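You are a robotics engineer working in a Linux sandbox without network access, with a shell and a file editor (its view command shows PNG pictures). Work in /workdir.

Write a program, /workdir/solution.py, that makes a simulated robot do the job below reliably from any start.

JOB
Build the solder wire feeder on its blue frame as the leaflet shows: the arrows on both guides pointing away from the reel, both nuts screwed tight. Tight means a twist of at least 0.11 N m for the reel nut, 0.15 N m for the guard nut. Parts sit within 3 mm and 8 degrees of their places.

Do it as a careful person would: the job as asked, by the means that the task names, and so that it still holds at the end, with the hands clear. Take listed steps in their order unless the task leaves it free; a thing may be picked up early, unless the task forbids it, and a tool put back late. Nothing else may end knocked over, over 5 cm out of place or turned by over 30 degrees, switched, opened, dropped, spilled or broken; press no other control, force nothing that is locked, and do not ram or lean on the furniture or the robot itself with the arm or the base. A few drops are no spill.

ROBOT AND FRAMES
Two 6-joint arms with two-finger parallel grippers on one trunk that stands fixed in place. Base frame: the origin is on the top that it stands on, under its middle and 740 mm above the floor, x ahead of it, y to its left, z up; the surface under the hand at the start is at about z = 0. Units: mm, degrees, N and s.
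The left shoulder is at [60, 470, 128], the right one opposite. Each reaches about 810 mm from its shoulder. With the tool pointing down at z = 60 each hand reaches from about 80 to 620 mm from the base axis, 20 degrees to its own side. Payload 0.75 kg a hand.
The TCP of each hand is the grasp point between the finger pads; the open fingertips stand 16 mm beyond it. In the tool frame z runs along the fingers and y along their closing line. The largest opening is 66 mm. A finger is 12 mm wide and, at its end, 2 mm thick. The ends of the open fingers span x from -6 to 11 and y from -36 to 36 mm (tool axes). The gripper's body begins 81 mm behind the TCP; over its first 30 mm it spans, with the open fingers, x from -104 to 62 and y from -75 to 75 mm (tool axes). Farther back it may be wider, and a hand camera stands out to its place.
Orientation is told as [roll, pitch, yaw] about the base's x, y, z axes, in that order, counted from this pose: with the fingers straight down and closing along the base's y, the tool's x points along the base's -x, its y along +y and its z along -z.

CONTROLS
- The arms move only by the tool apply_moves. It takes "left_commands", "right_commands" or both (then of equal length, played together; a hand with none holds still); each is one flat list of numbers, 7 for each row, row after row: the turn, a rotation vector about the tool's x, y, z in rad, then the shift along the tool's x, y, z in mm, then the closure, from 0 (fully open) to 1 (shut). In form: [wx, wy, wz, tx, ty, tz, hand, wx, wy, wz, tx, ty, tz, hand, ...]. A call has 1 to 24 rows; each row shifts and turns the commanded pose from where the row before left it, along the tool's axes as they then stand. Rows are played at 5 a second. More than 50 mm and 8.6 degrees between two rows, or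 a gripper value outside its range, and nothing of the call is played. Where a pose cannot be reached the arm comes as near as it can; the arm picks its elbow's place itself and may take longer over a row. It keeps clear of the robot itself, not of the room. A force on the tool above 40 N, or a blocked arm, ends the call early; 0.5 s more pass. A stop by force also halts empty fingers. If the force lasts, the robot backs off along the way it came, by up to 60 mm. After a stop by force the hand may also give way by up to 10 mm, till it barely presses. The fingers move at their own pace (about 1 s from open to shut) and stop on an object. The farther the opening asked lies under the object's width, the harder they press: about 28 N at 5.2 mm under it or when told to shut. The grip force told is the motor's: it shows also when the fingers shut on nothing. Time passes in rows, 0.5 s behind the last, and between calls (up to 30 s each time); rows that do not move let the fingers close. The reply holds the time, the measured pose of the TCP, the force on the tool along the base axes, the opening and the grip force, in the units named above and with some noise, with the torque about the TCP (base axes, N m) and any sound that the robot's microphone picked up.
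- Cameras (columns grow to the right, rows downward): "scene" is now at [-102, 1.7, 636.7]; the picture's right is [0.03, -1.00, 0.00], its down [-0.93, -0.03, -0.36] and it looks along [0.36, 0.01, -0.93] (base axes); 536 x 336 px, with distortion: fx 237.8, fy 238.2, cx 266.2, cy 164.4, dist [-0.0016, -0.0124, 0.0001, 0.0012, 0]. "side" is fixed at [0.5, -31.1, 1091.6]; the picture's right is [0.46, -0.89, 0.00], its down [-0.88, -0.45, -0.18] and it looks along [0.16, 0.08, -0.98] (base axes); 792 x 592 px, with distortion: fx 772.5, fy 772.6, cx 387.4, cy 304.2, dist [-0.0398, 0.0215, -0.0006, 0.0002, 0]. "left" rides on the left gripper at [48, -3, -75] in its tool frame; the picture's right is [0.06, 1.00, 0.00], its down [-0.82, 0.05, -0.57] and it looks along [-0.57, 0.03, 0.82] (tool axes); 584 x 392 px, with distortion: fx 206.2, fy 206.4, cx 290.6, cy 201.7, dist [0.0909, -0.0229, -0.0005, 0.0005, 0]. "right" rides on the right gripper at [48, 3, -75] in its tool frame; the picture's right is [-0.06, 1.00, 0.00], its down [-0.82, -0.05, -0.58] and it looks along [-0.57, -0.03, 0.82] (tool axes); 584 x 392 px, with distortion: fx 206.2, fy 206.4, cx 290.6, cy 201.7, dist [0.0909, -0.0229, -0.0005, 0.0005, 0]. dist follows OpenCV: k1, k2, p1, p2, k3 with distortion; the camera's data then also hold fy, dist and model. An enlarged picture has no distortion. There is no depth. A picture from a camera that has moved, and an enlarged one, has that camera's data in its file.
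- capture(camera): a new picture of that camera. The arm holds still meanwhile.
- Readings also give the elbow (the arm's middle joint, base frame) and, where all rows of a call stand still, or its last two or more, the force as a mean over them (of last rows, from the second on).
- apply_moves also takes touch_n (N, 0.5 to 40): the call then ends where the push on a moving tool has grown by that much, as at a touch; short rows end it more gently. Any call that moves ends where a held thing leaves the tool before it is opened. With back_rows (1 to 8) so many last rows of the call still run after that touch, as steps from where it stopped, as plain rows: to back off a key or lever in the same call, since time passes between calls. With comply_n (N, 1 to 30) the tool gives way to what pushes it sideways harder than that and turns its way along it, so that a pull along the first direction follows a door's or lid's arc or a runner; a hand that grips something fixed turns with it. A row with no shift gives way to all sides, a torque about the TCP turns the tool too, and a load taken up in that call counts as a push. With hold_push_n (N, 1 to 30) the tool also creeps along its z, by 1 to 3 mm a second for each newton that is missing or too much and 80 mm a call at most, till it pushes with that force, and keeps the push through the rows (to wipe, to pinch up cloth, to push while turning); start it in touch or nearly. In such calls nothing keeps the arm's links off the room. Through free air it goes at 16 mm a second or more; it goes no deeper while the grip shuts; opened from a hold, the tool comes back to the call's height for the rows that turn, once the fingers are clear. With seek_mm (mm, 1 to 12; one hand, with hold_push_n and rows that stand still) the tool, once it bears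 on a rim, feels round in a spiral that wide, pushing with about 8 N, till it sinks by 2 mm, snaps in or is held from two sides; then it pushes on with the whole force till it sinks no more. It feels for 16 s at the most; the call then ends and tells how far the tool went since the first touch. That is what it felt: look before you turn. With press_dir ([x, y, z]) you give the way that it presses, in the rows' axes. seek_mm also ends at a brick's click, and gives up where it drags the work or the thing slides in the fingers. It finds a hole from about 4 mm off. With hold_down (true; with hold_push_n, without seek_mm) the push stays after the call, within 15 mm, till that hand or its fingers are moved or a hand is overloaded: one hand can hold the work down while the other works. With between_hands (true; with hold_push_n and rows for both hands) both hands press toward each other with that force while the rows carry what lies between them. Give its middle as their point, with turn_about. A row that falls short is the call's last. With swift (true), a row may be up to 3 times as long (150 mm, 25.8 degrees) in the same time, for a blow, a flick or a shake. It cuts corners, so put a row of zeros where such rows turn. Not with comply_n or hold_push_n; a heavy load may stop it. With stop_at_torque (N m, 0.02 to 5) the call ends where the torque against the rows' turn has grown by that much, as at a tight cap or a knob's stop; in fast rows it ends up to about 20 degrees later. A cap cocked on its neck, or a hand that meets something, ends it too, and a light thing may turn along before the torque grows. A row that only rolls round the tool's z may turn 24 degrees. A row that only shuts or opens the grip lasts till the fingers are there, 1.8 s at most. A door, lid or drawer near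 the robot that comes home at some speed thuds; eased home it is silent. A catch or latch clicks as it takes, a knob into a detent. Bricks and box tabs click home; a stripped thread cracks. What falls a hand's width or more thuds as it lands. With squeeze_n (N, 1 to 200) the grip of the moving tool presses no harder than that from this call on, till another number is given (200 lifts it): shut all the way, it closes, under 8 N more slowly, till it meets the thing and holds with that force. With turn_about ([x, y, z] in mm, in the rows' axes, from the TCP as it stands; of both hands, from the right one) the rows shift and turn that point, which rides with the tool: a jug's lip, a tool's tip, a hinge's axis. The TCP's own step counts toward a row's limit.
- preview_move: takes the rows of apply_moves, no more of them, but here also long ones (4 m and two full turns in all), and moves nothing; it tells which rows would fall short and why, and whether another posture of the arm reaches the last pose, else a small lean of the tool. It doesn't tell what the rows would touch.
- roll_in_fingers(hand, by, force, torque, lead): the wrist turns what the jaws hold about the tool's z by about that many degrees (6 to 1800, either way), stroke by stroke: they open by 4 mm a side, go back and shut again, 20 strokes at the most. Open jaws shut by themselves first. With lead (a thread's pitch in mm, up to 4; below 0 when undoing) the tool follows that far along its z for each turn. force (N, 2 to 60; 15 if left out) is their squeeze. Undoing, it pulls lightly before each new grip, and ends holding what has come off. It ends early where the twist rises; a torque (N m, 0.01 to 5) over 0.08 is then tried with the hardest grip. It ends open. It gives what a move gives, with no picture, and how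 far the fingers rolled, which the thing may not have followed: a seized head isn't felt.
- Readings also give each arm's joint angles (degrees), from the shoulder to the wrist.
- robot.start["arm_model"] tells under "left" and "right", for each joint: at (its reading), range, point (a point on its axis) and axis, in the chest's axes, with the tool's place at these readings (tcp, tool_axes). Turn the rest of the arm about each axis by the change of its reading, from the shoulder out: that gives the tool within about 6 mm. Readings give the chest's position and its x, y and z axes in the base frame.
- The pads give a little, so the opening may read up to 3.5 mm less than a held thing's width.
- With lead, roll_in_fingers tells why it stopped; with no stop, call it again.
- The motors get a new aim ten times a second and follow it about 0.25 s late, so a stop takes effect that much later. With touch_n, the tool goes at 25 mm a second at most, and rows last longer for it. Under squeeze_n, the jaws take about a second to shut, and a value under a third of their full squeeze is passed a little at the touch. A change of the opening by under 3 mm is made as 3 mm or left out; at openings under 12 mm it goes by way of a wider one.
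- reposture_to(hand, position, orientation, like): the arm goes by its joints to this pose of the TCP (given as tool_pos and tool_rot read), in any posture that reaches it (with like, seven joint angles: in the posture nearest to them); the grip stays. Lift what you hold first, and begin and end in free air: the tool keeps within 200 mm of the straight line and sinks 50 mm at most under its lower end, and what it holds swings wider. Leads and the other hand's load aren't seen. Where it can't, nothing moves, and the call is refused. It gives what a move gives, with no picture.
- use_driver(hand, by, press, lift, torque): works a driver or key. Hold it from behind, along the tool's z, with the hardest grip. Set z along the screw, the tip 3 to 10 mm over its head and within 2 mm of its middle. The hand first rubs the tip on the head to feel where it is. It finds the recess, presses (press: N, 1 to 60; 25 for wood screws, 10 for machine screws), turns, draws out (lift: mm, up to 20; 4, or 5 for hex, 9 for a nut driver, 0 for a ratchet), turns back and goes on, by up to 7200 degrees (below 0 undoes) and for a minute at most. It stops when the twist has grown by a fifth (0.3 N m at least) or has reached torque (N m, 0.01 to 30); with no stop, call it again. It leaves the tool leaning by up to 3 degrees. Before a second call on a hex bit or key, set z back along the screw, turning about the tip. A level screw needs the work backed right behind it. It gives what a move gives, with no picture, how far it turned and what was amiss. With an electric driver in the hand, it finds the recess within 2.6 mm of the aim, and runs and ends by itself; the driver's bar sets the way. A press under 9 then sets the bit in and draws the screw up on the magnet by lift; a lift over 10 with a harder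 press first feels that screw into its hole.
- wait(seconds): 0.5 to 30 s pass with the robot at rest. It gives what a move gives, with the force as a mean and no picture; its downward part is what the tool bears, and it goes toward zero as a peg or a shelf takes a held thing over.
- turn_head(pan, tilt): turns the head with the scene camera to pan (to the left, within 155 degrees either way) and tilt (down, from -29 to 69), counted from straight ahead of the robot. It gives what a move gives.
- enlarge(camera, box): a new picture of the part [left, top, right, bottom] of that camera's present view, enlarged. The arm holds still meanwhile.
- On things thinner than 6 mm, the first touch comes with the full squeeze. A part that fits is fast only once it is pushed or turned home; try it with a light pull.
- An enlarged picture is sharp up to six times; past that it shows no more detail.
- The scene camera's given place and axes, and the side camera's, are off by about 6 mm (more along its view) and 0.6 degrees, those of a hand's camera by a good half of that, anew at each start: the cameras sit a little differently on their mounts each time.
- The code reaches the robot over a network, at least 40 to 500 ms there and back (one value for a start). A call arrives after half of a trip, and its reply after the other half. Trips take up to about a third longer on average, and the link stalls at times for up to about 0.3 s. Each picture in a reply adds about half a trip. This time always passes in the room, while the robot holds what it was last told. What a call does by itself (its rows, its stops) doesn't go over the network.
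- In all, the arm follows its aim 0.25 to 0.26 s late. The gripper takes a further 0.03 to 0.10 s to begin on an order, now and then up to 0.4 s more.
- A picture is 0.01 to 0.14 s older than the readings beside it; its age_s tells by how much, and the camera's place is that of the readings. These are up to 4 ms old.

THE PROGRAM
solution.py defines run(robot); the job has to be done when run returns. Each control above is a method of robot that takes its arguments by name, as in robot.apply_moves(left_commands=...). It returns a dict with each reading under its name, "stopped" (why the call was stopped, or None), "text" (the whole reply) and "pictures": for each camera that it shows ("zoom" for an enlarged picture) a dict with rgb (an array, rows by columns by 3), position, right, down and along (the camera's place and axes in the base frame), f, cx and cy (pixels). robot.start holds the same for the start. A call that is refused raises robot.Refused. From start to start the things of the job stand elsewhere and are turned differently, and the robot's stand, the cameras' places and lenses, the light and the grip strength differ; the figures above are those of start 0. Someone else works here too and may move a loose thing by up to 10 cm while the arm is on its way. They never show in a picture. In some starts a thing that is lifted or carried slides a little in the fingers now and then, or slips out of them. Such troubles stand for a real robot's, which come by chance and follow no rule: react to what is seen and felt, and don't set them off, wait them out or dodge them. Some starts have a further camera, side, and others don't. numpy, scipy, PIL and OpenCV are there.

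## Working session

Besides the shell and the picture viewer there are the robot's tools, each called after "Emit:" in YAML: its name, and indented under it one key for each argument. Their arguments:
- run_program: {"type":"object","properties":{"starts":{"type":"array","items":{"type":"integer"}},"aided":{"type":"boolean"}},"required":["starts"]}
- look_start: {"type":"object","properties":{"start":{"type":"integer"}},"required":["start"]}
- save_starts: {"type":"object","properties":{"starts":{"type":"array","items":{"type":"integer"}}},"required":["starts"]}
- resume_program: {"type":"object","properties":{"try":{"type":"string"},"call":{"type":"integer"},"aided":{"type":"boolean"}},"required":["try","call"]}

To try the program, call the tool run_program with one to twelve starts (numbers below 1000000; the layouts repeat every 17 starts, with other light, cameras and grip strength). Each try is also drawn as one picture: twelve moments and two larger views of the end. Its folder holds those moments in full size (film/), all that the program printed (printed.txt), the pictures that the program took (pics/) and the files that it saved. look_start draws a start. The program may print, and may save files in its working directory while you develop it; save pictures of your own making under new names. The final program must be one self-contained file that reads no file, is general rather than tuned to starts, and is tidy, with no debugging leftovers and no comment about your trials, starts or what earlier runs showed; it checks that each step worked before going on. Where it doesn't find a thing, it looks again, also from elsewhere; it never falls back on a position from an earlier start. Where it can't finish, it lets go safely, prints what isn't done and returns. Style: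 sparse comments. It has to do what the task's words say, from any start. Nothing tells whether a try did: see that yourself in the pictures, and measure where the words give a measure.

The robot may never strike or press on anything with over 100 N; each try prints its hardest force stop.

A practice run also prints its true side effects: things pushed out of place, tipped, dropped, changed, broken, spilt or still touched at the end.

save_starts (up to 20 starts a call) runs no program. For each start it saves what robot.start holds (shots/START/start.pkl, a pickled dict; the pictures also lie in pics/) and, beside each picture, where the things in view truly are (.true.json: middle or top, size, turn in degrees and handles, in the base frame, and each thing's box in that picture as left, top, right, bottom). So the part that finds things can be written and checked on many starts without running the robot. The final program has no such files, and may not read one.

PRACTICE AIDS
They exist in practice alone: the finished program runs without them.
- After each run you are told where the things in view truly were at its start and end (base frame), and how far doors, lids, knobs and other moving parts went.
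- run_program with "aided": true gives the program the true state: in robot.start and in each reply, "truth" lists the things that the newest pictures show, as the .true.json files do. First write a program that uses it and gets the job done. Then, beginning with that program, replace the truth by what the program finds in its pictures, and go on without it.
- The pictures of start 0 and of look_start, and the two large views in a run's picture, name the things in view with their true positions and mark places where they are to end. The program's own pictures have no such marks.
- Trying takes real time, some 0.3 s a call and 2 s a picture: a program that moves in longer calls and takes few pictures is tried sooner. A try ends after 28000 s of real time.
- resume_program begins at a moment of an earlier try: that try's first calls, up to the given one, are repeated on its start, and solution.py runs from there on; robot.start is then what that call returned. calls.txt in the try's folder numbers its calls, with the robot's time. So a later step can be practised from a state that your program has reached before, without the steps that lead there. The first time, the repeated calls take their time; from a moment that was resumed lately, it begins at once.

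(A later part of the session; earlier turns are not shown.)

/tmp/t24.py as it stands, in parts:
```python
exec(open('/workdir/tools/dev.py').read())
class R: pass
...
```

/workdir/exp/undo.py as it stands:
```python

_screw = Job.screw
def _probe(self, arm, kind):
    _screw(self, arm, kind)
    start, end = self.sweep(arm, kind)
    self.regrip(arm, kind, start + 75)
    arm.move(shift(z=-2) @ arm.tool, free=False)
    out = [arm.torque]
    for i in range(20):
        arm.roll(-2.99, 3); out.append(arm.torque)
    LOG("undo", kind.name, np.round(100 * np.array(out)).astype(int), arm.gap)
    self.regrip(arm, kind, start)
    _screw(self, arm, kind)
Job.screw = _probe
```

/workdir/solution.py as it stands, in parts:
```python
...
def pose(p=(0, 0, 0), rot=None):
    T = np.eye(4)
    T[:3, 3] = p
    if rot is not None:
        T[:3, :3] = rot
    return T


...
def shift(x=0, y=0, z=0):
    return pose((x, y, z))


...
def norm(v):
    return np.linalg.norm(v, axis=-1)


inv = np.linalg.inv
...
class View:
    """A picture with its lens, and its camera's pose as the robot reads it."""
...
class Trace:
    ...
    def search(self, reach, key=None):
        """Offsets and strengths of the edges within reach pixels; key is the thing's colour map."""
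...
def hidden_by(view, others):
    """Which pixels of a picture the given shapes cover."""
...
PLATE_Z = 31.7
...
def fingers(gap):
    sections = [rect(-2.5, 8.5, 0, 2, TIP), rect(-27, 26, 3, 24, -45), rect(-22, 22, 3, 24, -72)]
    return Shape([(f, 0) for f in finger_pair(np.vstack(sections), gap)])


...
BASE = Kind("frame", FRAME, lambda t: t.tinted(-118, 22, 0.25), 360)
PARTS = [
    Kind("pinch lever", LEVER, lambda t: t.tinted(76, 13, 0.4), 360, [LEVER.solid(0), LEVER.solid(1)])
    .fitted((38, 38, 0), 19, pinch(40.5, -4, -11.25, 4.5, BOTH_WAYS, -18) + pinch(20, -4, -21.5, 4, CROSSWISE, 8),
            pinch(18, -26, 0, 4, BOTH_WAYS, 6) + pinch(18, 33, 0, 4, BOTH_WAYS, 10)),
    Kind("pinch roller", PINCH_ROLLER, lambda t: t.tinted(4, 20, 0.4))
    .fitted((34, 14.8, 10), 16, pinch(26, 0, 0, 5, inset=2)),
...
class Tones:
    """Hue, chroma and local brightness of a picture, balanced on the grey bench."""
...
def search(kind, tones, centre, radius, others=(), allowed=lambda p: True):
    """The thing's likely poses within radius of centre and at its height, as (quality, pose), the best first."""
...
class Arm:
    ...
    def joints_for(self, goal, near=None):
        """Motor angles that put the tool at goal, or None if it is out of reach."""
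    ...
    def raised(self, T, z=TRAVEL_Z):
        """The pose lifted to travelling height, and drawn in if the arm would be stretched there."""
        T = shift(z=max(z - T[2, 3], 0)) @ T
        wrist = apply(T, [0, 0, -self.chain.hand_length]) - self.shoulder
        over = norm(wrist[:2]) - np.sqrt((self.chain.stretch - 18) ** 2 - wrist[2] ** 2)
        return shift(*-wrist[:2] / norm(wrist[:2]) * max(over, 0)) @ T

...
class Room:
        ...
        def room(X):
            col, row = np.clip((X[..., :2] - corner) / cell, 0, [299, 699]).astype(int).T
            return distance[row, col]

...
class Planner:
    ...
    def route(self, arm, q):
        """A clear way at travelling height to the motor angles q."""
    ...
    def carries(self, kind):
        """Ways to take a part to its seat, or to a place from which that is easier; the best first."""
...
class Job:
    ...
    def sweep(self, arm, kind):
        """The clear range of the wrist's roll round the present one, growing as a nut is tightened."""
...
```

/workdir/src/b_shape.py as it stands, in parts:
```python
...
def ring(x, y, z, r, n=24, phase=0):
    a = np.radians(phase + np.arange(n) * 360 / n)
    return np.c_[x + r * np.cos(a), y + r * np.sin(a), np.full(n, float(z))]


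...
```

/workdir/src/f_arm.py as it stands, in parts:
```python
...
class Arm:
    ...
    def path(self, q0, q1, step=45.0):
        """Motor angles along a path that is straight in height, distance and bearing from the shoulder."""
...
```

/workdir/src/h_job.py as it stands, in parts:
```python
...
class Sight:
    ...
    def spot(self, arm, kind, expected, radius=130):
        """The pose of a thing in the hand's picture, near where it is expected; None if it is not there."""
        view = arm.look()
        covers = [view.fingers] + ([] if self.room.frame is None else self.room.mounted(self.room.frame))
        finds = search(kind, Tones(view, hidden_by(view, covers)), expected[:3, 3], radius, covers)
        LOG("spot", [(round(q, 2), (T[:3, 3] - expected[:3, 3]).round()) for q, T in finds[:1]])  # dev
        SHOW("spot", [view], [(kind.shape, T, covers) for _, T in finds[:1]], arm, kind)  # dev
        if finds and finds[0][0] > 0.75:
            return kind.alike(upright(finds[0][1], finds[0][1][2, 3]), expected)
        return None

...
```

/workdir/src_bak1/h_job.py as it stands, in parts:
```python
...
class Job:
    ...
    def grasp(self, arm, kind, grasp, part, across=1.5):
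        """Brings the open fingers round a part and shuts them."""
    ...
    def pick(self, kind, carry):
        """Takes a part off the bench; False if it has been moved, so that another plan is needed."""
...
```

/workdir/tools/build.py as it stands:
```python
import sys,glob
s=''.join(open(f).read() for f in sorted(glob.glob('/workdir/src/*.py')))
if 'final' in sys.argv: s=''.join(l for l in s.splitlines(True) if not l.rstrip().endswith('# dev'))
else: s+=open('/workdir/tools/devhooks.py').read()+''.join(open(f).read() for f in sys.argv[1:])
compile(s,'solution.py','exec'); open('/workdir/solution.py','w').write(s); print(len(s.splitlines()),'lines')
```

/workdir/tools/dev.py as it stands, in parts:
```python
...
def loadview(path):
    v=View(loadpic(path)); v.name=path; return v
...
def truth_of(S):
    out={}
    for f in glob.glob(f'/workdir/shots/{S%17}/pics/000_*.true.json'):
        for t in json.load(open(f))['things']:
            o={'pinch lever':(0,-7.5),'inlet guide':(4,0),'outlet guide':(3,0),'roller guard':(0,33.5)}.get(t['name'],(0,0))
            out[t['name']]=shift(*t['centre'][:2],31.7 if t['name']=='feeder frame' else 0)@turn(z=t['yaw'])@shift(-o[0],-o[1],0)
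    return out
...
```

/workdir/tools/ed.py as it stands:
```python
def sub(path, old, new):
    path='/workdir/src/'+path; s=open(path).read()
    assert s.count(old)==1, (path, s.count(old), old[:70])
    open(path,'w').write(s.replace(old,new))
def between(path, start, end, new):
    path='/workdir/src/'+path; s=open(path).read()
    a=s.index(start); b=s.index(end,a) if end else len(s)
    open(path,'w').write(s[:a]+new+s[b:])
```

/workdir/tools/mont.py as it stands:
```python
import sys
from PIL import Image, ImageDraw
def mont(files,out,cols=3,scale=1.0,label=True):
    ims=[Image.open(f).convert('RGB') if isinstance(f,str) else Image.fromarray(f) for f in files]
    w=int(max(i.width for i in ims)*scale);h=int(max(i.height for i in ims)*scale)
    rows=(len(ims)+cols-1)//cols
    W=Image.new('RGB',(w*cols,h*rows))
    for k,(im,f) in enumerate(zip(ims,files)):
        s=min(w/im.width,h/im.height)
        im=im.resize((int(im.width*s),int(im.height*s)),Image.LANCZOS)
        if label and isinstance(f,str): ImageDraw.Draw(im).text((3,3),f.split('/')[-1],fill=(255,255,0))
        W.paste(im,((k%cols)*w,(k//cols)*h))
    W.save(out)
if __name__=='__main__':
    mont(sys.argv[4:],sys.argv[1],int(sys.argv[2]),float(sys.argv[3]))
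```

Emit:
run_program:
  starts: [34,38,39,41,43,44,45,46,47,48,49,50]

```text
start 34: the program crashed; ended at 13 s after 17 calls; force stops 0; side effects: none; picture: runs/026_start34/film.png
truly, at the start (base frame, mm): feeder frame middle [161.0, 27.0, 46.0], turned -93.0 degrees; cork brake disc middle [319.0, 338.0, 6.0], turned 90.0 degrees; wire reel middle [107.0, 189.0, 18.0], turned 138.0 degrees; pinch lever middle [212.0, 419.0, 13.0], turned 114.0 degrees; drive roller middle [306.0, 23.0, 8.0], turned -45.0 degrees; pinch roller middle [99.0, -141.0, 8.0], turned 74.0 degrees; inlet guide middle [7.0, 132.0, 14.0], turned 153.0 degrees; outlet guide middle [219.0, -159.0, 14.0], turned -83.0 degrees; roller guard middle [307.0, -246.0, 7.0], turned -170.0 degrees; reel nut middle [187.0, 243.0, 10.0], turned 171.0 degrees; guard nut middle [42.0, -161.0, 10.0], turned -105.0 degrees; leaflet middle [473.0, 64.0, 133.0], turned -89.0 degrees; terminal block middle [519.0, -298.0, 13.0], turned -95.0 degrees; terminal block middle [522.0, -371.0, 13.0], turned -85.0 degrees; terminal block middle [517.0, -439.0, 13.0], turned -91.0 degrees
truly, at the end (base frame, mm): feeder frame middle [161.0, 27.0, 46.0], turned -93.0 degrees; cork brake disc middle [319.0, 338.0, 6.0], turned 90.0 degrees; wire reel middle [107.0, 189.0, 18.0], turned 138.0 degrees; pinch lever middle [212.0, 419.0, 13.0], turned 114.0 degrees; drive roller middle [306.0, 23.0, 8.0], turned -45.0 degrees; pinch roller middle [99.0, -141.0, 8.0], turned 74.0 degrees; inlet guide middle [7.0, 132.0, 14.0], turned 153.0 degrees; outlet guide middle [219.0, -159.0, 14.0], turned -83.0 degrees; roller guard middle [307.0, -246.0, 7.0], turned -170.0 degrees;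 reel nut middle [187.0, 243.0, 10.0], turned 171.0 degrees; guard nut middle [42.0, -161.0, 10.0], turned -105.0 degrees; corner bracket middle [468.0, 505.0, 22.0], turned -92.0 degrees; corner bracket middle [467.0, 558.0, 22.0], turned -89.0 degrees; spare bracket bin middle [490.0, 560.0, 35.0], turned -88.0 degrees; corner bracket middle [467.0, 610.0, 22.0], turned -93.0 degrees; corner bracket middle [513.0, 510.0, 22.0], turned -85.0 degrees
Traceback (most recent call last):
  File "solution.py", line 1647, in run
    step()
    ~~~~^^
  File "solution.py", line 1628, in build
    self.room.survey()
    ~~~~~~~~~~~~~~~~^^
  File "solution.py", line 913, in survey
    finds = search(BASE, Tones(view), np.array([250, 0, PLATE_Z]), 720, allowed=self.on_bench)
  File "solution.py", line 593, in search
    for steps in [ring(0, 0, 0, 16, 4)] * (kind.size > 45) + [ring(0, 0, 0, 4, 6)]:
                 ~~~~~~~~~~~~~~~~~~~~~~~^~~~~~~~~~~~~~~~~~
TypeError: can't multiply sequence by non-int of type 'numpy.bool'

start 38: the program crashed; ended at 16 s after 17 calls; force stops 0; side effects: none; picture: runs/026_start38/film.png
truly, at the start (base frame, mm): feeder frame middle [223.0, 63.0, 46.0], turned -88.0 degrees; cork brake disc middle [292.0, 291.0, 6.0], turned -116.0 degrees; wire reel middle [201.0, 222.0, 18.0], turned -24.0 degrees; pinch lever middle [373.0, 377.0, 13.0], turned 170.0 degrees; drive roller middle [356.0, -42.0, 8.0], turned -6.0 degrees; pinch roller middle [194.0, -189.0, 8.0], turned 84.0 degrees; inlet guide middle [269.0, 202.0, 14.0], turned -170.0 degrees; outlet guide middle [228.0, -116.0, 14.0], turned -12.0 degrees; roller guard middle [309.0, -196.0, 7.0], turned -80.0 degrees; reel nut middle [410.0, 177.0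, 10.0], turned 13.0 degrees; guard nut middle [329.0, 24.0, 10.0], turned 139.0 degrees; leaflet middle [557.0, 106.0, 133.0], turned -93.0 degrees
truly, at the end (base frame, mm): feeder frame middle [223.0, 63.0, 46.0], turned -88.0 degrees; cork brake disc middle [292.0, 291.0, 6.0], turned -116.0 degrees; wire reel middle [201.0, 222.0, 18.0], turned -24.0 degrees; pinch lever middle [373.0, 377.0, 13.0], turned 170.0 degrees; drive roller middle [356.0, -42.0, 8.0], turned -6.0 degrees; pinch roller middle [194.0, -189.0, 8.0], turned 84.0 degrees; inlet guide middle [269.0, 202.0, 14.0], turned -170.0 degrees; outlet guide middle [228.0, -116.0, 14.0], turned -12.0 degrees; roller guard middle [309.0, -196.0, 7.0], turned -80.0 degrees; reel nut middle [410.0, 177.0, 10.0], turned 13.0 degrees; guard nut middle [329.0, 24.0, 10.0], turned 139.0 degrees
Traceback (most recent call last):
  File "solution.py", line 1647, in run
    step()
    ~~~~^^
  File "solution.py", line 1628, in build
    self.room.survey()
    ~~~~~~~~~~~~~~~~^^
  File "solution.py", line 913, in survey
    finds = search(BASE, Tones(view), np.array([250, 0, PLATE_Z]), 720, allowed=self.on_bench)
  File "solution.py", line 593, in search
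    for steps in [ring(0, 0, 0, 16, 4)] * (kind.size > 45) + [ring(0, 0, 0, 4, 6)]:
                 ~~~~~~~~~~~~~~~~~~~~~~~^~~~~~~~~~~~~~~~~~
TypeError: can't multiply sequence by non-int of type 'numpy.bool'

start 39: the program crashed; ended at 14 s after 17 calls; force stops 0; side effects: none; picture: runs/026_start39/film.png
truly, at the start (base frame, mm): feeder frame middle [181.0, 89.0, 46.0], turned 57.0 degrees; cork brake disc middle [365.0, 52.0, 6.0], turned -67.0 degrees; wire reel middle [326.0, 262.0, 18.0], turned 31.0 degrees; pinch lever middle [128.0, 334.0, 13.0], turned 172.0 degrees; drive roller middle [285.0, -227.0, 8.0], turned 145.0 degrees; pinch roller middle [313.0, -76.0, 8.0], turned -6.0 degrees; inlet guide middle [325.0, 160.0, 14.0], turned -65.0 degrees; outlet guide middle [422.0, -241.0, 14.0], turned 12.0 degrees; roller guard middle [181.0, -194.0, 7.0], turned 118.0 degrees; reel nut middle [307.0, 409.0, 10.0], turned 88.0 degrees; guard nut middle [397.0, -103.0, 10.0], turned 36.0 degrees; leaflet middle [563.0, 29.0, 133.0], turned -93.0 degrees; terminal block middle [619.0, -298.0, 13.0], turned -95.0 degrees; corner bracket middle [568.0, 504.0, 22.0], turned -92.0 degrees
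truly, at the end (base frame, mm): feeder frame middle [181.0, 89.0, 46.0], turned 57.0 degrees; cork brake disc middle [365.0, 52.0, 6.0], turned -67.0 degrees; wire reel middle [326.0, 262.0, 18.0], turned 31.0 degrees; pinch lever middle [128.0, 334.0, 13.0], turned 172.0 degrees; drive roller middle [285.0, -227.0, 8.0], turned 145.0 degrees; pinch roller middle [313.0, -76.0, 8.0], turned -6.0 degrees; inlet guide middle [325.0, 160.0, 14.0], turned -65.0 degrees; outlet guide middle [422.0, -241.0, 14.0], turned 12.0 degrees; roller guard middle [181.0, -194.0, 7.0], turned 118.0 degrees; reel nut middle [307.0, 409.0, 10.0], turned 88.0 degrees; guard nut middle [397.0, -103.0, 10.0], turned 36.0 degrees
Traceback (most recent call last):
  File "solution.py", line 1647, in run
    step()
    ~~~~^^
  File "solution.py", line 1628, in build
    self.room.survey()
    ~~~~~~~~~~~~~~~~^^
  File "solution.py", line 913, in survey
    finds = search(BASE, Tones(view), np.array([250, 0, PLATE_Z]), 720, allowed=self.on_bench)
  File "solution.py", line 593, in search
    for steps in [ring(0, 0, 0, 16, 4)] * (kind.size > 45) + [ring(0, 0, 0, 4, 6)]:
                 ~~~~~~~~~~~~~~~~~~~~~~~^~~~~~~~~~~~~~~~~~
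TypeError: can't multiply sequence by non-int of type 'numpy.bool'

start 41: the program crashed; ended at 11 s after 17 calls; force stops 0; side effects: none; picture: runs/026_start41/film.png
truly, at the start (base frame, mm): feeder frame middle [280.0, -31.0, 46.0], turned 85.0 degrees; cork brake disc middle [78.0, 299.0, 6.0], turned 142.0 degrees; wire reel middle [91.0, 51.0, 18.0], turned 3.0 degrees; pinch lever middle [377.0, 320.0, 13.0], turned 59.0 degrees; drive roller middle [120.0, -172.0, 8.0], turned 111.0 degrees; pinch roller middle [139.0, -71.0, 8.0], turned -16.0 degrees; inlet guide middle [265.0, 129.0, 14.0], turned 104.0 degrees; outlet guide middle [292.0, -238.0, 14.0], turned -33.0 degrees; roller guard middle [362.0, -356.0, 7.0], turned -172.0 degrees; reel nut middle [178.0, 185.0, 10.0], turned 32.0 degrees; guard nut middle [197.0, -250.0, 10.0], turned 84.0 degrees; corner bracket middle [517.0, 458.0, 22.0], turned -89.0 degrees; corner bracket middle [517.0, 510.0, 22.0], turned -93.0 degrees; corner bracket middle [518.0, 404.0, 22.0], turned -92.0 degrees; spare bracket bin middle [540.0, 460.0, 35.0], turned -88.0 degrees; corner bracket middle [560.0, 462.0, 22.0], turned -85.0 degrees
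truly, at the end (base frame, mm): feeder frame middle [280.0, -31.0, 46.0], turned 85.0 degrees; cork brake disc middle [78.0, 299.0, 6.0], turned 142.0 degrees; wire reel middle [91.0, 51.0, 18.0], turned 3.0 degrees; pinch lever middle [377.0, 320.0, 13.0], turned 59.0 degrees; drive roller middle [120.0, -172.0, 8.0], turned 111.0 degrees; pinch roller middle [139.0, -71.0, 8.0], turned -16.0 degrees; inlet guide middle [265.0, 129.0, 14.0], turned 104.0 degrees; outlet guide middle [292.0, -238.0, 14.0], turned -33.0 degrees; roller guard middle [362.0, -356.0, 7.0], turned -172.0 degrees; reel nut middle [178.0, 185.0, 10.0], turned 32.0 degrees; guard nut middle [197.0, -250.0, 10.0], turned 84.0 degrees; corner bracket middle [517.0, 458.0, 22.0], turned -89.0 degrees; corner bracket middle [517.0, 510.0, 22.0], turned -93.0 degrees; corner bracket middle [518.0, 404.0, 22.0], turned -92.0 degrees; spare bracket bin middle [540.0, 460.0, 35.0], turned -88.0 degrees; corner bracket middle [560.0, 462.0, 22.0], turned -85.0 degrees
Traceback (most recent call last):
  File "solution.py", line 1647, in run
    step()
    ~~~~^^
  File "solution.py", line 1628, in build
    self.room.survey()
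    ~~~~~~~~~~~~~~~~^^
  File "solution.py", line 913, in survey
    finds = search(BASE, Tones(view), np.array([250, 0, PLATE_Z]), 720, allowed=self.on_bench)
  File "solution.py", line 593, in search
    for steps in [ring(0, 0, 0, 16, 4)] * (kind.size > 45) + [ring(0, 0, 0, 4, 6)]:
                 ~~~~~~~~~~~~~~~~~~~~~~~^~~~~~~~~~~~~~~~~~
TypeError: can't multiply sequence by non-int of type 'numpy.bool'

start 43: the program crashed; ended at 10 s after 17 calls; force stops 0; side effects: none; picture: runs/026_start43/film.png
truly, at the start (base frame, mm): feeder frame middle [172.0, -13.0, 46.0], turned 2.0 degrees; cork brake disc middle [375.0, -6.0, 6.0], turned -163.0 degrees; wire reel middle [298.0, 190.0, 18.0], turned -75.0 degrees; pinch lever middle [191.0, 131.0, 13.0], turned 105.0 degrees; drive roller middle [279.0, -330.0, 8.0], turned -47.0 degrees; pinch roller middle [343.0, -173.0, 8.0], turned 86.0 degrees; inlet guide middle [408.0, 87.0, 14.0], turned 149.0 degrees; outlet guide middle [59.0, -189.0, 14.0], turned 92.0 degrees; roller guard middle [257.0, -178.0, 7.0], turned -176.0 degrees; reel nut middle [207.0, 316.0, 10.0], turned -159.0 degrees; guard nut middle [226.0, -376.0, 10.0], turned -109.0 degrees; corner bracket middle [567.0, 458.0, 22.0], turned -89.0 degrees; corner bracket middle [567.0, 510.0, 22.0], turned -93.0 degrees; corner bracket middle [568.0, 405.0, 22.0], turned -92.0 degrees; spare bracket bin middle [590.0, 460.0, 35.0], turned -88.0 degrees; corner bracket middle [610.0, 462.0, 22.0], turned -85.0 degrees
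truly, at the end (base frame, mm): feeder frame middle [172.0, -13.0, 46.0], turned 2.0 degrees; cork brake disc middle [375.0, -6.0, 6.0], turned -163.0 degrees; wire reel middle [298.0, 190.0, 18.0], turned -75.0 degrees; pinch lever middle [191.0, 131.0, 13.0], turned 105.0 degrees; drive roller middle [279.0, -330.0, 8.0], turned -47.0 degrees; pinch roller middle [343.0, -173.0, 8.0], turned 86.0 degrees; inlet guide middle [408.0, 87.0, 14.0], turned 149.0 degrees; outlet guide middle [59.0, -189.0, 14.0], turned 92.0 degrees; roller guard middle [257.0, -178.0, 7.0], turned -176.0 degrees; reel nut middle [207.0, 316.0, 10.0], turned -159.0 degrees; guard nut middle [226.0, -376.0, 10.0], turned -109.0 degrees
Traceback (most recent call last):
  File "solution.py", line 1647, in run
    step()
    ~~~~^^
  File "solution.py", line 1628, in build
    self.room.survey()
    ~~~~~~~~~~~~~~~~^^
  File "solution.py", line 913, in survey
    finds = search(BASE, Tones(view), np.array([250, 0, PLATE_Z]), 720, allowed=self.on_bench)
  File "solution.py", line 593, in search
    for steps in [ring(0, 0, 0, 16, 4)] * (kind.size > 45) + [ring(0, 0, 0, 4, 6)]:
                 ~~~~~~~~~~~~~~~~~~~~~~~^~~~~~~~~~~~~~~~~~
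TypeError: can't multiply sequence by non-int of type 'numpy.bool'

start 44: the program crashed; ended at 16 s after 17 calls; force stops 0; side effects: none; picture: runs/026_start44/film.png
truly, at the start (base frame, mm): feeder frame middle [193.0, 83.0, 46.0], turned 166.0 degrees; cork brake disc middle [378.0, 88.0, 6.0], turned 17.0 degrees; wire reel middle [389.0, 278.0, 18.0], turned 125.0 degrees; pinch lever middle [206.0, 428.0, 13.0], turned 102.0 degrees; drive roller middle [374.0, 192.0, 8.0], turned 4.0 degrees; pinch roller middle [328.0, -86.0, 8.0], turned 175.0 degrees; inlet guide middle [262.0, -93.0, 14.0], turned -75.0 degrees; outlet guide middle [197.0, -43.0, 14.0], turned -127.0 degrees; roller guard middle [323.0, -228.0, 7.0], turned -137.0 degrees; reel nut middle [224.0, 243.0, 10.0], turned -100.0 degrees; guard nut middle [404.0, 1.0, 10.0], turned -153.0 degrees; leaflet middle [565.0, 135.0, 133.0], turned -86.0 degrees; terminal block middle [619.0, -298.0, 13.0], turned -95.0 degrees; terminal block middle [622.0, -371.0, 13.0], turned -85.0 degrees
truly, at the end (base frame, mm): feeder frame middle [193.0, 83.0, 46.0], turned 166.0 degrees; cork brake disc middle [378.0, 88.0, 6.0], turned 17.0 degrees; wire reel middle [389.0, 278.0, 18.0], turned 125.0 degrees; pinch lever middle [206.0, 428.0, 13.0], turned 102.0 degrees; drive roller middle [374.0, 192.0, 8.0], turned 4.0 degrees; pinch roller middle [328.0, -86.0, 8.0], turned 175.0 degrees; inlet guide middle [262.0, -93.0, 14.0], turned -75.0 degrees; outlet guide middle [197.0, -43.0, 14.0], turned -127.0 degrees; roller guard middle [323.0, -228.0, 7.0], turned -137.0 degrees; reel nut middle [224.0, 243.0, 10.0], turned -100.0 degrees; guard nut middle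 [404.0, 1.0, 10.0], turned -153.0 degrees
Traceback (most recent call last):
  File "solution.py", line 1647, in run
    step()
    ~~~~^^
  File "solution.py", line 1628, in build
    self.room.survey()
    ~~~~~~~~~~~~~~~~^^
  File "solution.py", line 913, in survey
    finds = search(BASE, Tones(view), np.array([250, 0, PLATE_Z]), 720, allowed=self.on_bench)
  File "solution.py", line 593, in search
    for steps in [ring(0, 0, 0, 16, 4)] * (kind.size > 45) + [ring(0, 0, 0, 4, 6)]:
                 ~~~~~~~~~~~~~~~~~~~~~~~^~~~~~~~~~~~~~~~~~
TypeError: can't multiply sequence by non-int of type 'numpy.bool'

start 45: the program crashed; ended at 12 s after 17 calls; force stops 0; side effects: none; picture: runs/026_start45/film.png
truly, at the start (base frame, mm): feeder frame middle [199.0, 65.0, 46.0], turned -99.0 degrees; cork brake disc middle [367.0, 302.0, 6.0], turned 164.0 degrees; wire reel middle [133.0, 247.0, 18.0], turned 125.0 degrees; pinch lever middle [265.0, 389.0, 13.0], turned 47.0 degrees; drive roller middle [258.0, -158.0, 8.0], turned 148.0 degrees; pinch roller middle [250.0, -287.0, 8.0], turned 77.0 degrees; inlet guide middle [31.0, -235.0, 14.0], turned 45.0 degrees; outlet guide middle [205.0, -199.0, 14.0], turned 97.0 degrees; roller guard middle [391.0, -287.0, 7.0], turned 119.0 degrees; reel nut middle [340.0, 214.0, 10.0], turned -158.0 degrees; guard nut middle [41.0, -162.0, 10.0], turned -81.0 degrees; leaflet middle [546.0, 16.0, 133.0], turned -79.0 degrees; terminal block middle [619.0, -398.0, 13.0], turned -95.0 degrees; terminal block middle [622.0, -471.0, 13.0], turned -85.0 degrees; terminal block middle [617.0, -539.0, 13.0], turned -91.0 degrees
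truly, at the end (base frame, mm): feeder frame middle [199.0, 65.0, 46.0], turned -99.0 degrees; cork brake disc middle [367.0, 302.0, 6.0], turned 164.0 degrees; wire reel middle [133.0, 247.0, 18.0], turned 125.0 degrees; pinch lever middle [265.0, 389.0, 13.0], turned 47.0 degrees; drive roller middle [258.0, -158.0, 8.0], turned 148.0 degrees; pinch roller middle [250.0, -287.0, 8.0], turned 77.0 degrees; inlet guide middle [31.0, -235.0, 14.0], turned 45.0 degrees; outlet guide middle [205.0, -199.0, 14.0], turned 97.0 degrees; roller guard middle [391.0, -287.0, 7.0], turned 119.0 degrees; reel nut middle [340.0, 214.0, 10.0], turned -158.0 degrees; guard nut middle [41.0, -162.0, 10.0], turned -81.0 degrees
Traceback (most recent call last):
  File "solution.py", line 1647, in run
    step()
    ~~~~^^
  File "solution.py", line 1628, in build
    self.room.survey()
    ~~~~~~~~~~~~~~~~^^
  File "solution.py", line 913, in survey
    finds = search(BASE, Tones(view), np.array([250, 0, PLATE_Z]), 720, allowed=self.on_bench)
  File "solution.py", line 593, in search
    for steps in [ring(0, 0, 0, 16, 4)] * (kind.size > 45) + [ring(0, 0, 0, 4, 6)]:
                 ~~~~~~~~~~~~~~~~~~~~~~~^~~~~~~~~~~~~~~~~~
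TypeError: can't multiply sequence by non-int of type 'numpy.bool'

start 46: the program crashed; ended at 17 s after 17 calls; force stops 0; side effects: none; picture: runs/026_start46/film.png
truly, at the start (base frame, mm): feeder frame middle [233.0, 133.0, 46.0], turned -92.0 degrees; cork brake disc middle [305.0, 318.0, 6.0], turned 70.0 degrees; wire reel middle [267.0, -52.0, 18.0], turned -93.0 degrees; pinch lever middle [84.0, 118.0, 13.0], turned 62.0 degrees; drive roller middle [133.0, -113.0, 8.0], turned 52.0 degrees; pinch roller middle [326.0, 199.0, 8.0], turned -3.0 degrees; inlet guide middle [347.0, -177.0, 14.0], turned -66.0 degrees; outlet guide middle [394.0, -100.0, 14.0], turned 117.0 degrees; roller guard middle [388.0, -258.0, 7.0], turned -104.0 degrees; reel nut middle [207.0, 422.0, 10.0], turned 173.0 degrees; guard nut middle [221.0, -224.0, 10.0], turned -21.0 degrees; leaflet middle [554.0, 87.0, 133.0], turned -85.0 degrees; terminal block middle [617.0, -439.0, 13.0], turned -91.0 degrees; terminal block middle [622.0, -371.0, 13.0], turned -85.0 degrees; terminal block middle [619.0, -298.0, 13.0], turned -95.0 degrees
truly, at the end (base frame, mm): feeder frame middle [233.0, 133.0, 46.0], turned -92.0 degrees; cork brake disc middle [305.0, 318.0, 6.0], turned 70.0 degrees; wire reel middle [267.0, -52.0, 18.0], turned -93.0 degrees; pinch lever middle [84.0, 118.0, 13.0], turned 62.0 degrees; drive roller middle [133.0, -113.0, 8.0], turned 52.0 degrees; pinch roller middle [326.0, 199.0, 8.0], turned -3.0 degrees; inlet guide middle [347.0, -177.0, 14.0], turned -66.0 degrees; outlet guide middle [394.0, -100.0, 14.0], turned 117.0 degrees; roller guard middle [388.0, -258.0, 7.0], turned -104.0 degrees; reel nut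 middle [207.0, 422.0, 10.0], turned 173.0 degrees; guard nut middle [221.0, -224.0, 10.0], turned -21.0 degrees
Traceback (most recent call last):
  File "solution.py", line 1647, in run
    step()
    ~~~~^^
  File "solution.py", line 1628, in build
    self.room.survey()
    ~~~~~~~~~~~~~~~~^^
  File "solution.py", line 913, in survey
    finds = search(BASE, Tones(view), np.array([250, 0, PLATE_Z]), 720, allowed=self.on_bench)
  File "solution.py", line 593, in search
    for steps in [ring(0, 0, 0, 16, 4)] * (kind.size > 45) + [ring(0, 0, 0, 4, 6)]:
                 ~~~~~~~~~~~~~~~~~~~~~~~^~~~~~~~~~~~~~~~~~
TypeError: can't multiply sequence by non-int of type 'numpy.bool'

start 47: the program crashed; ended at 13 s after 17 calls; force stops 0; side effects: none; picture: runs/026_start47/film.png
truly, at the start (base frame, mm): feeder frame middle [200.0, 79.0, 46.0], turned -1.0 degrees; cork brake disc middle [194.0, 342.0, 6.0], turned 149.0 degrees; wire reel middle [288.0, 339.0, 18.0], turned -62.0 degrees; pinch lever middle [358.0, 499.0, 13.0], turned 138.0 degrees; drive roller middle [203.0, -195.0, 8.0], turned -44.0 degrees; pinch roller middle [189.0, -126.0, 8.0], turned 109.0 degrees; inlet guide middle [56.0, -299.0, 14.0], turned -133.0 degrees; outlet guide middle [55.0, -98.0, 14.0], turned 48.0 degrees; roller guard middle [287.0, -83.0, 7.0], turned -118.0 degrees; reel nut middle [241.0, 184.0, 10.0], turned -88.0 degrees; guard nut middle [197.0, -273.0, 10.0], turned 6.0 degrees; terminal block middle [569.0, -298.0, 13.0], turned -95.0 degrees; leaflet middle [508.0, 198.0, 133.0], turned -92.0 degrees; terminal block middle [572.0, -371.0, 13.0], turned -85.0 degrees; terminal block middle [567.0, -439.0, 13.0], turned -91.0 degrees
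truly, at the end (base frame, mm): feeder frame middle [200.0, 79.0, 46.0], turned -1.0 degrees; cork brake disc middle [194.0, 342.0, 6.0], turned 149.0 degrees; wire reel middle [288.0, 339.0, 18.0], turned -62.0 degrees; pinch lever middle [358.0, 499.0, 13.0], turned 138.0 degrees; drive roller middle [203.0, -195.0, 8.0], turned -44.0 degrees; pinch roller middle [189.0, -126.0, 8.0], turned 109.0 degrees; inlet guide middle [56.0, -299.0, 14.0], turned -133.0 degrees; outlet guide middle [55.0, -98.0, 14.0], turned 48.0 degrees; roller guard middle [287.0, -83.0, 7.0], turned -118.0 degrees; reel nut middle [241.0, 184.0, 10.0], turned -88.0 degrees; guard nut middle [197.0, -273.0, 10.0], turned 6.0 degrees; corner bracket middle [518.0, 504.0, 22.0], turned -92.0 degrees; corner bracket middle [517.0, 558.0, 22.0], turned -89.0 degrees; corner bracket middle [517.0, 610.0, 22.0], turned -93.0 degrees; spare bracket bin middle [540.0, 560.0, 35.0], turned -88.0 degrees; leaflet middle [508.0, 198.0, 133.0], turned -92.0 degrees
Traceback (most recent call last):
  File "solution.py", line 1647, in run
    step()
    ~~~~^^
  File "solution.py", line 1628, in build
    self.room.survey()
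    ~~~~~~~~~~~~~~~~^^
  File "solution.py", line 913, in survey
    finds = search(BASE, Tones(view), np.array([250, 0, PLATE_Z]), 720, allowed=self.on_bench)
  File "solution.py", line 593, in search
    for steps in [ring(0, 0, 0, 16, 4)] * (kind.size > 45) + [ring(0, 0, 0, 4, 6)]:
                 ~~~~~~~~~~~~~~~~~~~~~~~^~~~~~~~~~~~~~~~~~
TypeError: can't multiply sequence by non-int of type 'numpy.bool'

start 48: the program crashed; ended at 15 s after 17 calls; force stops 0; side effects: none; picture: runs/026_start48/film.png
truly, at the start (base frame, mm): feeder frame middle [181.0, -33.0, 46.0], turned -171.0 degrees; cork brake disc middle [312.0, 277.0, 6.0], turned 151.0 degrees; wire reel middle [376.0, 65.0, 18.0], turned 56.0 degrees; pinch lever middle [59.0, 274.0, 13.0], turned -82.0 degrees; drive roller middle [246.0, -166.0, 8.0], turned -87.0 degrees; pinch roller middle [266.0, -282.0, 8.0], turned -89.0 degrees; inlet guide middle [296.0, 171.0, 14.0], turned -145.0 degrees; outlet guide middle [216.0, -242.0, 14.0], turned 113.0 degrees; roller guard middle [79.0, -310.0, 7.0], turned -137.0 degrees; reel nut middle [378.0, 200.0, 10.0], turned 169.0 degrees; guard nut middle [278.0, -382.0, 10.0], turned 109.0 degrees; corner bracket middle [567.0, 458.0, 22.0], turned -89.0 degrees; corner bracket middle [567.0, 510.0, 22.0], turned -93.0 degrees; corner bracket middle [568.0, 404.0, 22.0], turned -92.0 degrees; spare bracket bin middle [590.0, 460.0, 35.0], turned -88.0 degrees; corner bracket middle [610.0, 462.0, 22.0], turned -85.0 degrees
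truly, at the end (base frame, mm): feeder frame middle [181.0, -33.0, 46.0], turned -171.0 degrees; cork brake disc middle [312.0, 277.0, 6.0], turned 151.0 degrees; wire reel middle [376.0, 65.0, 18.0], turned 56.0 degrees; pinch lever middle [59.0, 274.0, 13.0], turned -82.0 degrees; drive roller middle [246.0, -166.0, 8.0], turned -87.0 degrees; pinch roller middle [266.0, -282.0, 8.0], turned -89.0 degrees; inlet guide middle [296.0, 171.0, 14.0], turned -145.0 degrees; outlet guide middle [216.0, -242.0, 14.0], turned 113.0 degrees; roller guard middle [79.0, -310.0, 7.0], turned -137.0 degrees; reel nut middle [378.0, 200.0, 10.0], turned 169.0 degrees; guard nut middle [278.0, -382.0, 10.0], turned 109.0 degrees
Traceback (most recent call last):
  File "solution.py", line 1647, in run
    step()
    ~~~~^^
  File "solution.py", line 1628, in build
    self.room.survey()
    ~~~~~~~~~~~~~~~~^^
  File "solution.py", line 913, in survey
    finds = search(BASE, Tones(view), np.array([250, 0, PLATE_Z]), 720, allowed=self.on_bench)
  File "solution.py", line 593, in search
    for steps in [ring(0, 0, 0, 16, 4)] * (kind.size > 45) + [ring(0, 0, 0, 4, 6)]:
                 ~~~~~~~~~~~~~~~~~~~~~~~^~~~~~~~~~~~~~~~~~
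TypeError: can't multiply sequence by non-int of type 'numpy.bool'

start 49: the program crashed; ended at 12 s after 17 calls; force stops 0; side effects: none; picture: runs/026_start49/film.png
truly, at the start (base frame, mm): feeder frame middle [203.0, -74.0, 46.0], turned -175.0 degrees; cork brake disc middle [228.0, 262.0, 6.0], turned -124.0 degrees; wire reel middle [344.0, 62.0, 18.0], turned 45.0 degrees; pinch lever middle [83.0, 134.0, 13.0], turned 87.0 degrees; drive roller middle [203.0, 135.0, 8.0], turned 55.0 degrees; pinch roller middle [319.0, -333.0, 8.0], turned -165.0 degrees; inlet guide middle [180.0, -254.0, 14.0], turned 166.0 degrees; outlet guide middle [363.0, -193.0, 14.0], turned 179.0 degrees; roller guard middle [274.0, -415.0, 7.0], turned 74.0 degrees; reel nut middle [134.0, 224.0, 10.0], turned 92.0 degrees; guard nut middle [265.0, -232.0, 10.0], turned 90.0 degrees; corner bracket middle [517.0, 458.0, 22.0], turned -89.0 degrees; corner bracket middle [517.0, 510.0, 22.0], turned -93.0 degrees; corner bracket middle [518.0, 404.0, 22.0], turned -92.0 degrees; spare bracket bin middle [540.0, 460.0, 35.0], turned -88.0 degrees; corner bracket middle [560.0, 462.0, 22.0], turned -85.0 degrees
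truly, at the end (base frame, mm): feeder frame middle [203.0, -74.0, 46.0], turned -175.0 degrees; cork brake disc middle [228.0, 262.0, 6.0], turned -124.0 degrees; wire reel middle [344.0, 62.0, 18.0], turned 45.0 degrees; pinch lever middle [83.0, 134.0, 13.0], turned 87.0 degrees; drive roller middle [203.0, 135.0, 8.0], turned 55.0 degrees; pinch roller middle [319.0, -333.0, 8.0], turned -165.0 degrees; inlet guide middle [180.0, -254.0, 14.0], turned 166.0 degrees; outlet guide middle [363.0, -193.0, 14.0], turned 179.0 degrees; roller guard middle [274.0, -415.0, 7.0], turned 74.0 degrees; reel nut middle [134.0, 224.0, 10.0], turned 92.0 degrees; guard nut middle [265.0, -232.0, 10.0], turned 90.0 degrees; corner bracket middle [517.0, 458.0, 22.0], turned -89.0 degrees; corner bracket middle [517.0, 510.0, 22.0], turned -93.0 degrees; corner bracket middle [518.0, 404.0, 22.0], turned -92.0 degrees; spare bracket bin middle [540.0, 460.0, 35.0], turned -88.0 degrees; corner bracket middle [560.0, 462.0, 22.0], turned -85.0 degrees
Traceback (most recent call last):
  File "solution.py", line 1647, in run
    step()
    ~~~~^^
  File "solution.py", line 1628, in build
    self.room.survey()
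    ~~~~~~~~~~~~~~~~^^
  File "solution.py", line 913, in survey
    finds = search(BASE, Tones(view), np.array([250, 0, PLATE_Z]), 720, allowed=self.on_bench)
  File "solution.py", line 593, in search
    for steps in [ring(0, 0, 0, 16, 4)] * (kind.size > 45) + [ring(0, 0, 0, 4, 6)]:
                 ~~~~~~~~~~~~~~~~~~~~~~~^~~~~~~~~~~~~~~~~~
TypeError: can't multiply sequence by non-int of type 'numpy.bool'

start 50: the program crashed; ended at 14 s after 17 calls; force stops 0; side effects: none; picture: runs/026_start50/film.png
truly, at the start (base frame, mm): feeder frame middle [174.0, 138.0, 46.0], turned -159.0 degrees; cork brake disc middle [144.0, 2.0, 6.0], turned 144.0 degrees; wire reel middle [246.0, 354.0, 18.0], turned 72.0 degrees; pinch lever middle [300.0, 467.0, 13.0], turned -38.0 degrees; drive roller middle [302.0, 12.0, 8.0], turned 22.0 degrees; pinch roller middle [380.0, 173.0, 8.0], turned -14.0 degrees; inlet guide middle [207.0, -112.0, 14.0], turned -179.0 degrees; outlet guide middle [363.0, -43.0, 14.0], turned -143.0 degrees; roller guard middle [387.0, -168.0, 7.0], turned 170.0 degrees; reel nut middle [254.0, 270.0, 10.0], turned -112.0 degrees; guard nut middle [152.0, -218.0, 10.0], turned 85.0 degrees; leaflet middle [579.0, 28.0, 133.0], turned -91.0 degrees; terminal block middle [619.0, -298.0, 13.0], turned -95.0 degrees
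truly, at the end (base frame, mm): feeder frame middle [174.0, 138.0, 46.0], turned -159.0 degrees; cork brake disc middle [144.0, 2.0, 6.0], turned 144.0 degrees; wire reel middle [246.0, 354.0, 18.0], turned 72.0 degrees; pinch lever middle [300.0, 467.0, 13.0], turned -38.0 degrees; drive roller middle [302.0, 12.0, 8.0], turned 22.0 degrees; pinch roller middle [380.0, 173.0, 8.0], turned -14.0 degrees; inlet guide middle [207.0, -112.0, 14.0], turned -179.0 degrees; outlet guide middle [363.0, -43.0, 14.0], turned -143.0 degrees; roller guard middle [387.0, -168.0, 7.0], turned 170.0 degrees; reel nut middle [254.0, 270.0, 10.0], turned -112.0 degrees; guard nut middle [152.0, -218.0, 10.0], turned 85.0 degrees
Traceback (most recent call last):
  File "solution.py", line 1647, in run
    step()
    ~~~~^^
  File "solution.py", line 1628, in build
    self.room.survey()
    ~~~~~~~~~~~~~~~~^^
  File "solution.py", line 913, in survey
    finds = search(BASE, Tones(view), np.array([250, 0, PLATE_Z]), 720, allowed=self.on_bench)
  File "solution.py", line 593, in search
    for steps in [ring(0, 0, 0, 16, 4)] * (kind.size > 45) + [ring(0, 0, 0, 4, 6)]:
                 ~~~~~~~~~~~~~~~~~~~~~~~^~~~~~~~~~~~~~~~~~
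TypeError: can't multiply sequence by non-int of type 'numpy.bool'
```

```bash
cd /workdir && cat > /tmp/e3.py <<'E'
import sys; sys.path.insert(0,'/workdir/tools')
from ed import *
sub('e_find.py','''    for steps in [ring(0, 0, 0, 16, 4)] * (kind.size > 45) + [ring(0, 0, 0, 4, 6)]:
''','''    for steps in (ring(0, 0, 0, 16, 4) if kind.size > 45 else [], ring(0, 0, 0, 4, 6)):
''')
E
python3 /tmp/e3.py; cat /tmp/t16.py | head -50; cat /tmp/t24.py | head -40; head -c 700 runs/024_start6/calls.txt; ls runs/024_start6/pics | grep -E "^4[2-3]" | tr '\n' ' '
```

```text
exec(open('/workdir/tools/dev.py').read())
class R: pass
for S in [int(a) for a in sys.argv[1:]] or range(17):
    r=R(); r.start=pickle.load(open(f'/workdir/shots/{S}/start.pkl','rb'))
    arms=[Arm(r,'left'),Arm(r,'right')]; room=Room(r,arms); pl=Planner(room)
    t=truth_of(S); room.frame=t['feeder frame']
    room.loose={k:t[k.name] for k in PARTS}
    if 'leaflet' in t: L=t['leaflet']; room.leaflet=L@turn(z=90)@shift(-96,0,0)
    out=[]; t0=time.time()
    for k in PARTS:
        s=''
        for n in range(3):
            c=next(pl.carries(k),None)
            if c is None: s+='NONE'; break
            gi=[i for i,g in enumerate(k.all_grasps) if g is c.grasp][0]
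            ob=room.obstacles(k); cl=clearance(c.pick@c.grasp.tool,c.grasp.width+6,ob)
            s+=f"{c.arm.hand[0].upper()}{gi if gi else ''}:{c.cost:.0f}"+(f"(cl{cl:.0f})" if cl<5 else '')
            if c.final: break
            s+=f"@{c.put[0,3]:.0f},{c.put[1,3]:.0f}>"; room.loose[k]=c.put
        out.append(s); del room.loose[k]; room.seated.append(k)
    print(S,f'{time.time()-t0:.0f}s',' '.join(out),flush=True)
exec(open('/workdir/tools/dev.py').read())
class R: pass
for S in (0,5,7):
    r=R(); r.start=pickle.load(open(f'/workdir/shots/{S}/start.pkl','rb'))
    arms=[Arm(r,'left'),Arm(r,'right')]; room=Room(r,arms); pl=Planner(room)
    t=truth_of(S); room.frame=t['feeder frame']
    room.loose={k:t[k.name] for k in PARTS}
    for k in PARTS[:10:2]:
        c=next(pl.carries(k)); a=c.arm
        a.q=a.joints_for(shift(z=20)@c.pick@c.grasp.tool); a.load=k; a.held=inv(c.grasp.tool); a.gap=c.grasp.width
        t0=time.time(); p=pl.route(a,a.joints_for(a.raised(c.put@c.grasp.tool)))
        print(S,k.name,c.final,f'{time.time()-t0:.1f}s',[int((a.chain.forward(q)@a.held)[2,3]) for q in p]); a.load=None
1 1.0 s reposture_to
2 2.1 s reposture_to
3 4.9 s apply_moves
4 5.9 s reposture_to
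5 8.6 s apply_moves
6 9.6 s reposture_to
7 10.9 s turn_head
8 11.2 s capture
9 11.6 s enlarge
10 12.0 s enlarge
11 12.4 s enlarge
12 12.7 s enlarge
13 13.1 s enlarge
14 13.5 s enlarge
15 13.8 s enlarge
16 14.2 s enlarge
17 14.5 s enlarge
18 29.4 s capture
19 34.0 s apply_moves
20 35.0 s apply_moves
21 35.3 s capture
22 38.3 s apply_moves
23 39.3 s apply_moves
24 39.5 s capture
25 42.1 s apply_moves
26 43.1 s apply_moves
27 43.4 s capture
28 46.2 s apply_moves
29 47.2 s apply_moves
30 47.4 s capture
31 51.9 s apply_moves
32 52.8 s apply_moves
33 53.1 s capture
34 56.3 s apply_moves
35 57.2 s apply_moves
36 57.5420_zoom.json 420_zoom.png 422_zoom.json 422_zoom.png 428_zoom.json 428_zoom.png 431_zoom.json 431_zoom.png 432_left.json 432_left.png 434_zoom.json 434_zoom.png 435_left.json 435_left.png 437_zoom.json 437_zoom.png 438_left.json 438_left.png 
```

```bash
cd /workdir && cat > /tmp/smoke.py <<'E'
exec(open('/workdir/tools/dev.py').read())
def LOG(*a): print(*a)
def SHOW(*a): pass
class R:
    def preview_move(s,**k): return {}
for S in (9,0):
    r=R(); r.start=pickle.load(open(f'/workdir/shots/{S}/start.pkl','rb'))
    job=Job(r); room=job.room; t=truth_of(S); room.frame=t['feeder frame']; room.loose={k:t[k.name] for k in PARTS}
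    v=View(r.start['pictures']['scene']); t0=time.time()
    print('frame',[(round(q,2),T[:3,3].round()) for q,T in search(BASE,Tones(v),np.array([250,0,PLATE_Z]),720,allowed=room.on_bench)[:1]],time.time()-t0)
    for k in PARTS:
        for n in range(3):
            c=next(job.planner.carries(k)); a=c.arm
            a.q=a.joints_for(shift(z=20)@c.pick@c.grasp.tool); a.load=k; a.held=inv(c.grasp.tool); a.gap=c.grasp.width
            p=job.planner.route(a,a.joints_for(a.raised(c.put@c.grasp.tool)))
            if c.final: break
            room.loose[k]=c.put; a.load=None
        if k.torque:
            a.q=a.joints_for(c.put@c.grasp.tool); a.aim=a.tool; print(S,k.name,a.hand); job.sweep(a,k)
        a.load=None; del room.loose[k]; room.seated.append(k)
import pickle
f=open('/workdir/runs/024_start6/fits.pkl','rb'); recs=[]
try:
    while 1: recs.append(pickle.load(f))
except EOFError: pass
rec=[x for x in recs if x['n']==432][0]
v=loadview('/workdir/runs/024_start6/pics/432_right.png') if os.path.exists('/workdir/runs/024_start6/pics/432_right.png') else None
print(sorted(glob.glob('/workdir/runs/024_start6/pics/*right.png'))[20:40] if v is None else '')
for p in sorted(glob.glob('/workdir/runs/024_start6/pics/4[0-9][0-9]_right.png')):
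    v=loadview(p)
    if norm(v.pose[:3,3]-rec['poses'][0][:3,3])<15:
        v.pose=rec['poses'][0]; cov=[(fingers(66),rec['tool'],1.5)]
        t0=time.time(); fs=search(PARTS[5],Tones(v,hidden_by(v,cov)),rec['T'][0][:3,3]*[1,1,0],130,cov); print(p,[(round(q,2),T[:3,3].round()) for q,T in fs[:2]],time.time()-t0)
E
python3 /tmp/smoke.py; python3 tools/build.py exp/undo.py; python3 -m pyflakes solution.py 2>&1 | head
```

```text
frame [(0.88, array([171.,  -6.,  29.]))] 1.7212347984313965
9 guard nut right
sweep [-157.  153.] 113
9 reel nut left
sweep [124. 154.] 124
sweep [114. 154.] 124
sweep [-156.  154.] 124
frame [(0.84, array([169.,  30.,  43.]))] 1.7628819942474365
0 guard nut right
sweep [-154.  156.] -64
0 reel nut left
sweep [-158.  152.] -128
[]
/workdir/runs/024_start6/pics/469_right.png [(0.78, array([ 403., -250.,   -2.])), (0.78, array([ 403., -250.,   -2.]))] 0.7143197059631348
1697 lines
python3.13: No module named pyflakes
```

```bash
cd /workdir && sed -i 's/if finds and finds\[0\]\[0\] > 0.75:/if finds and finds[0][0] > 0.7:/' src/h_job.py && python3 tools/build.py exp/undo.py
```

```text
1697 lines
```

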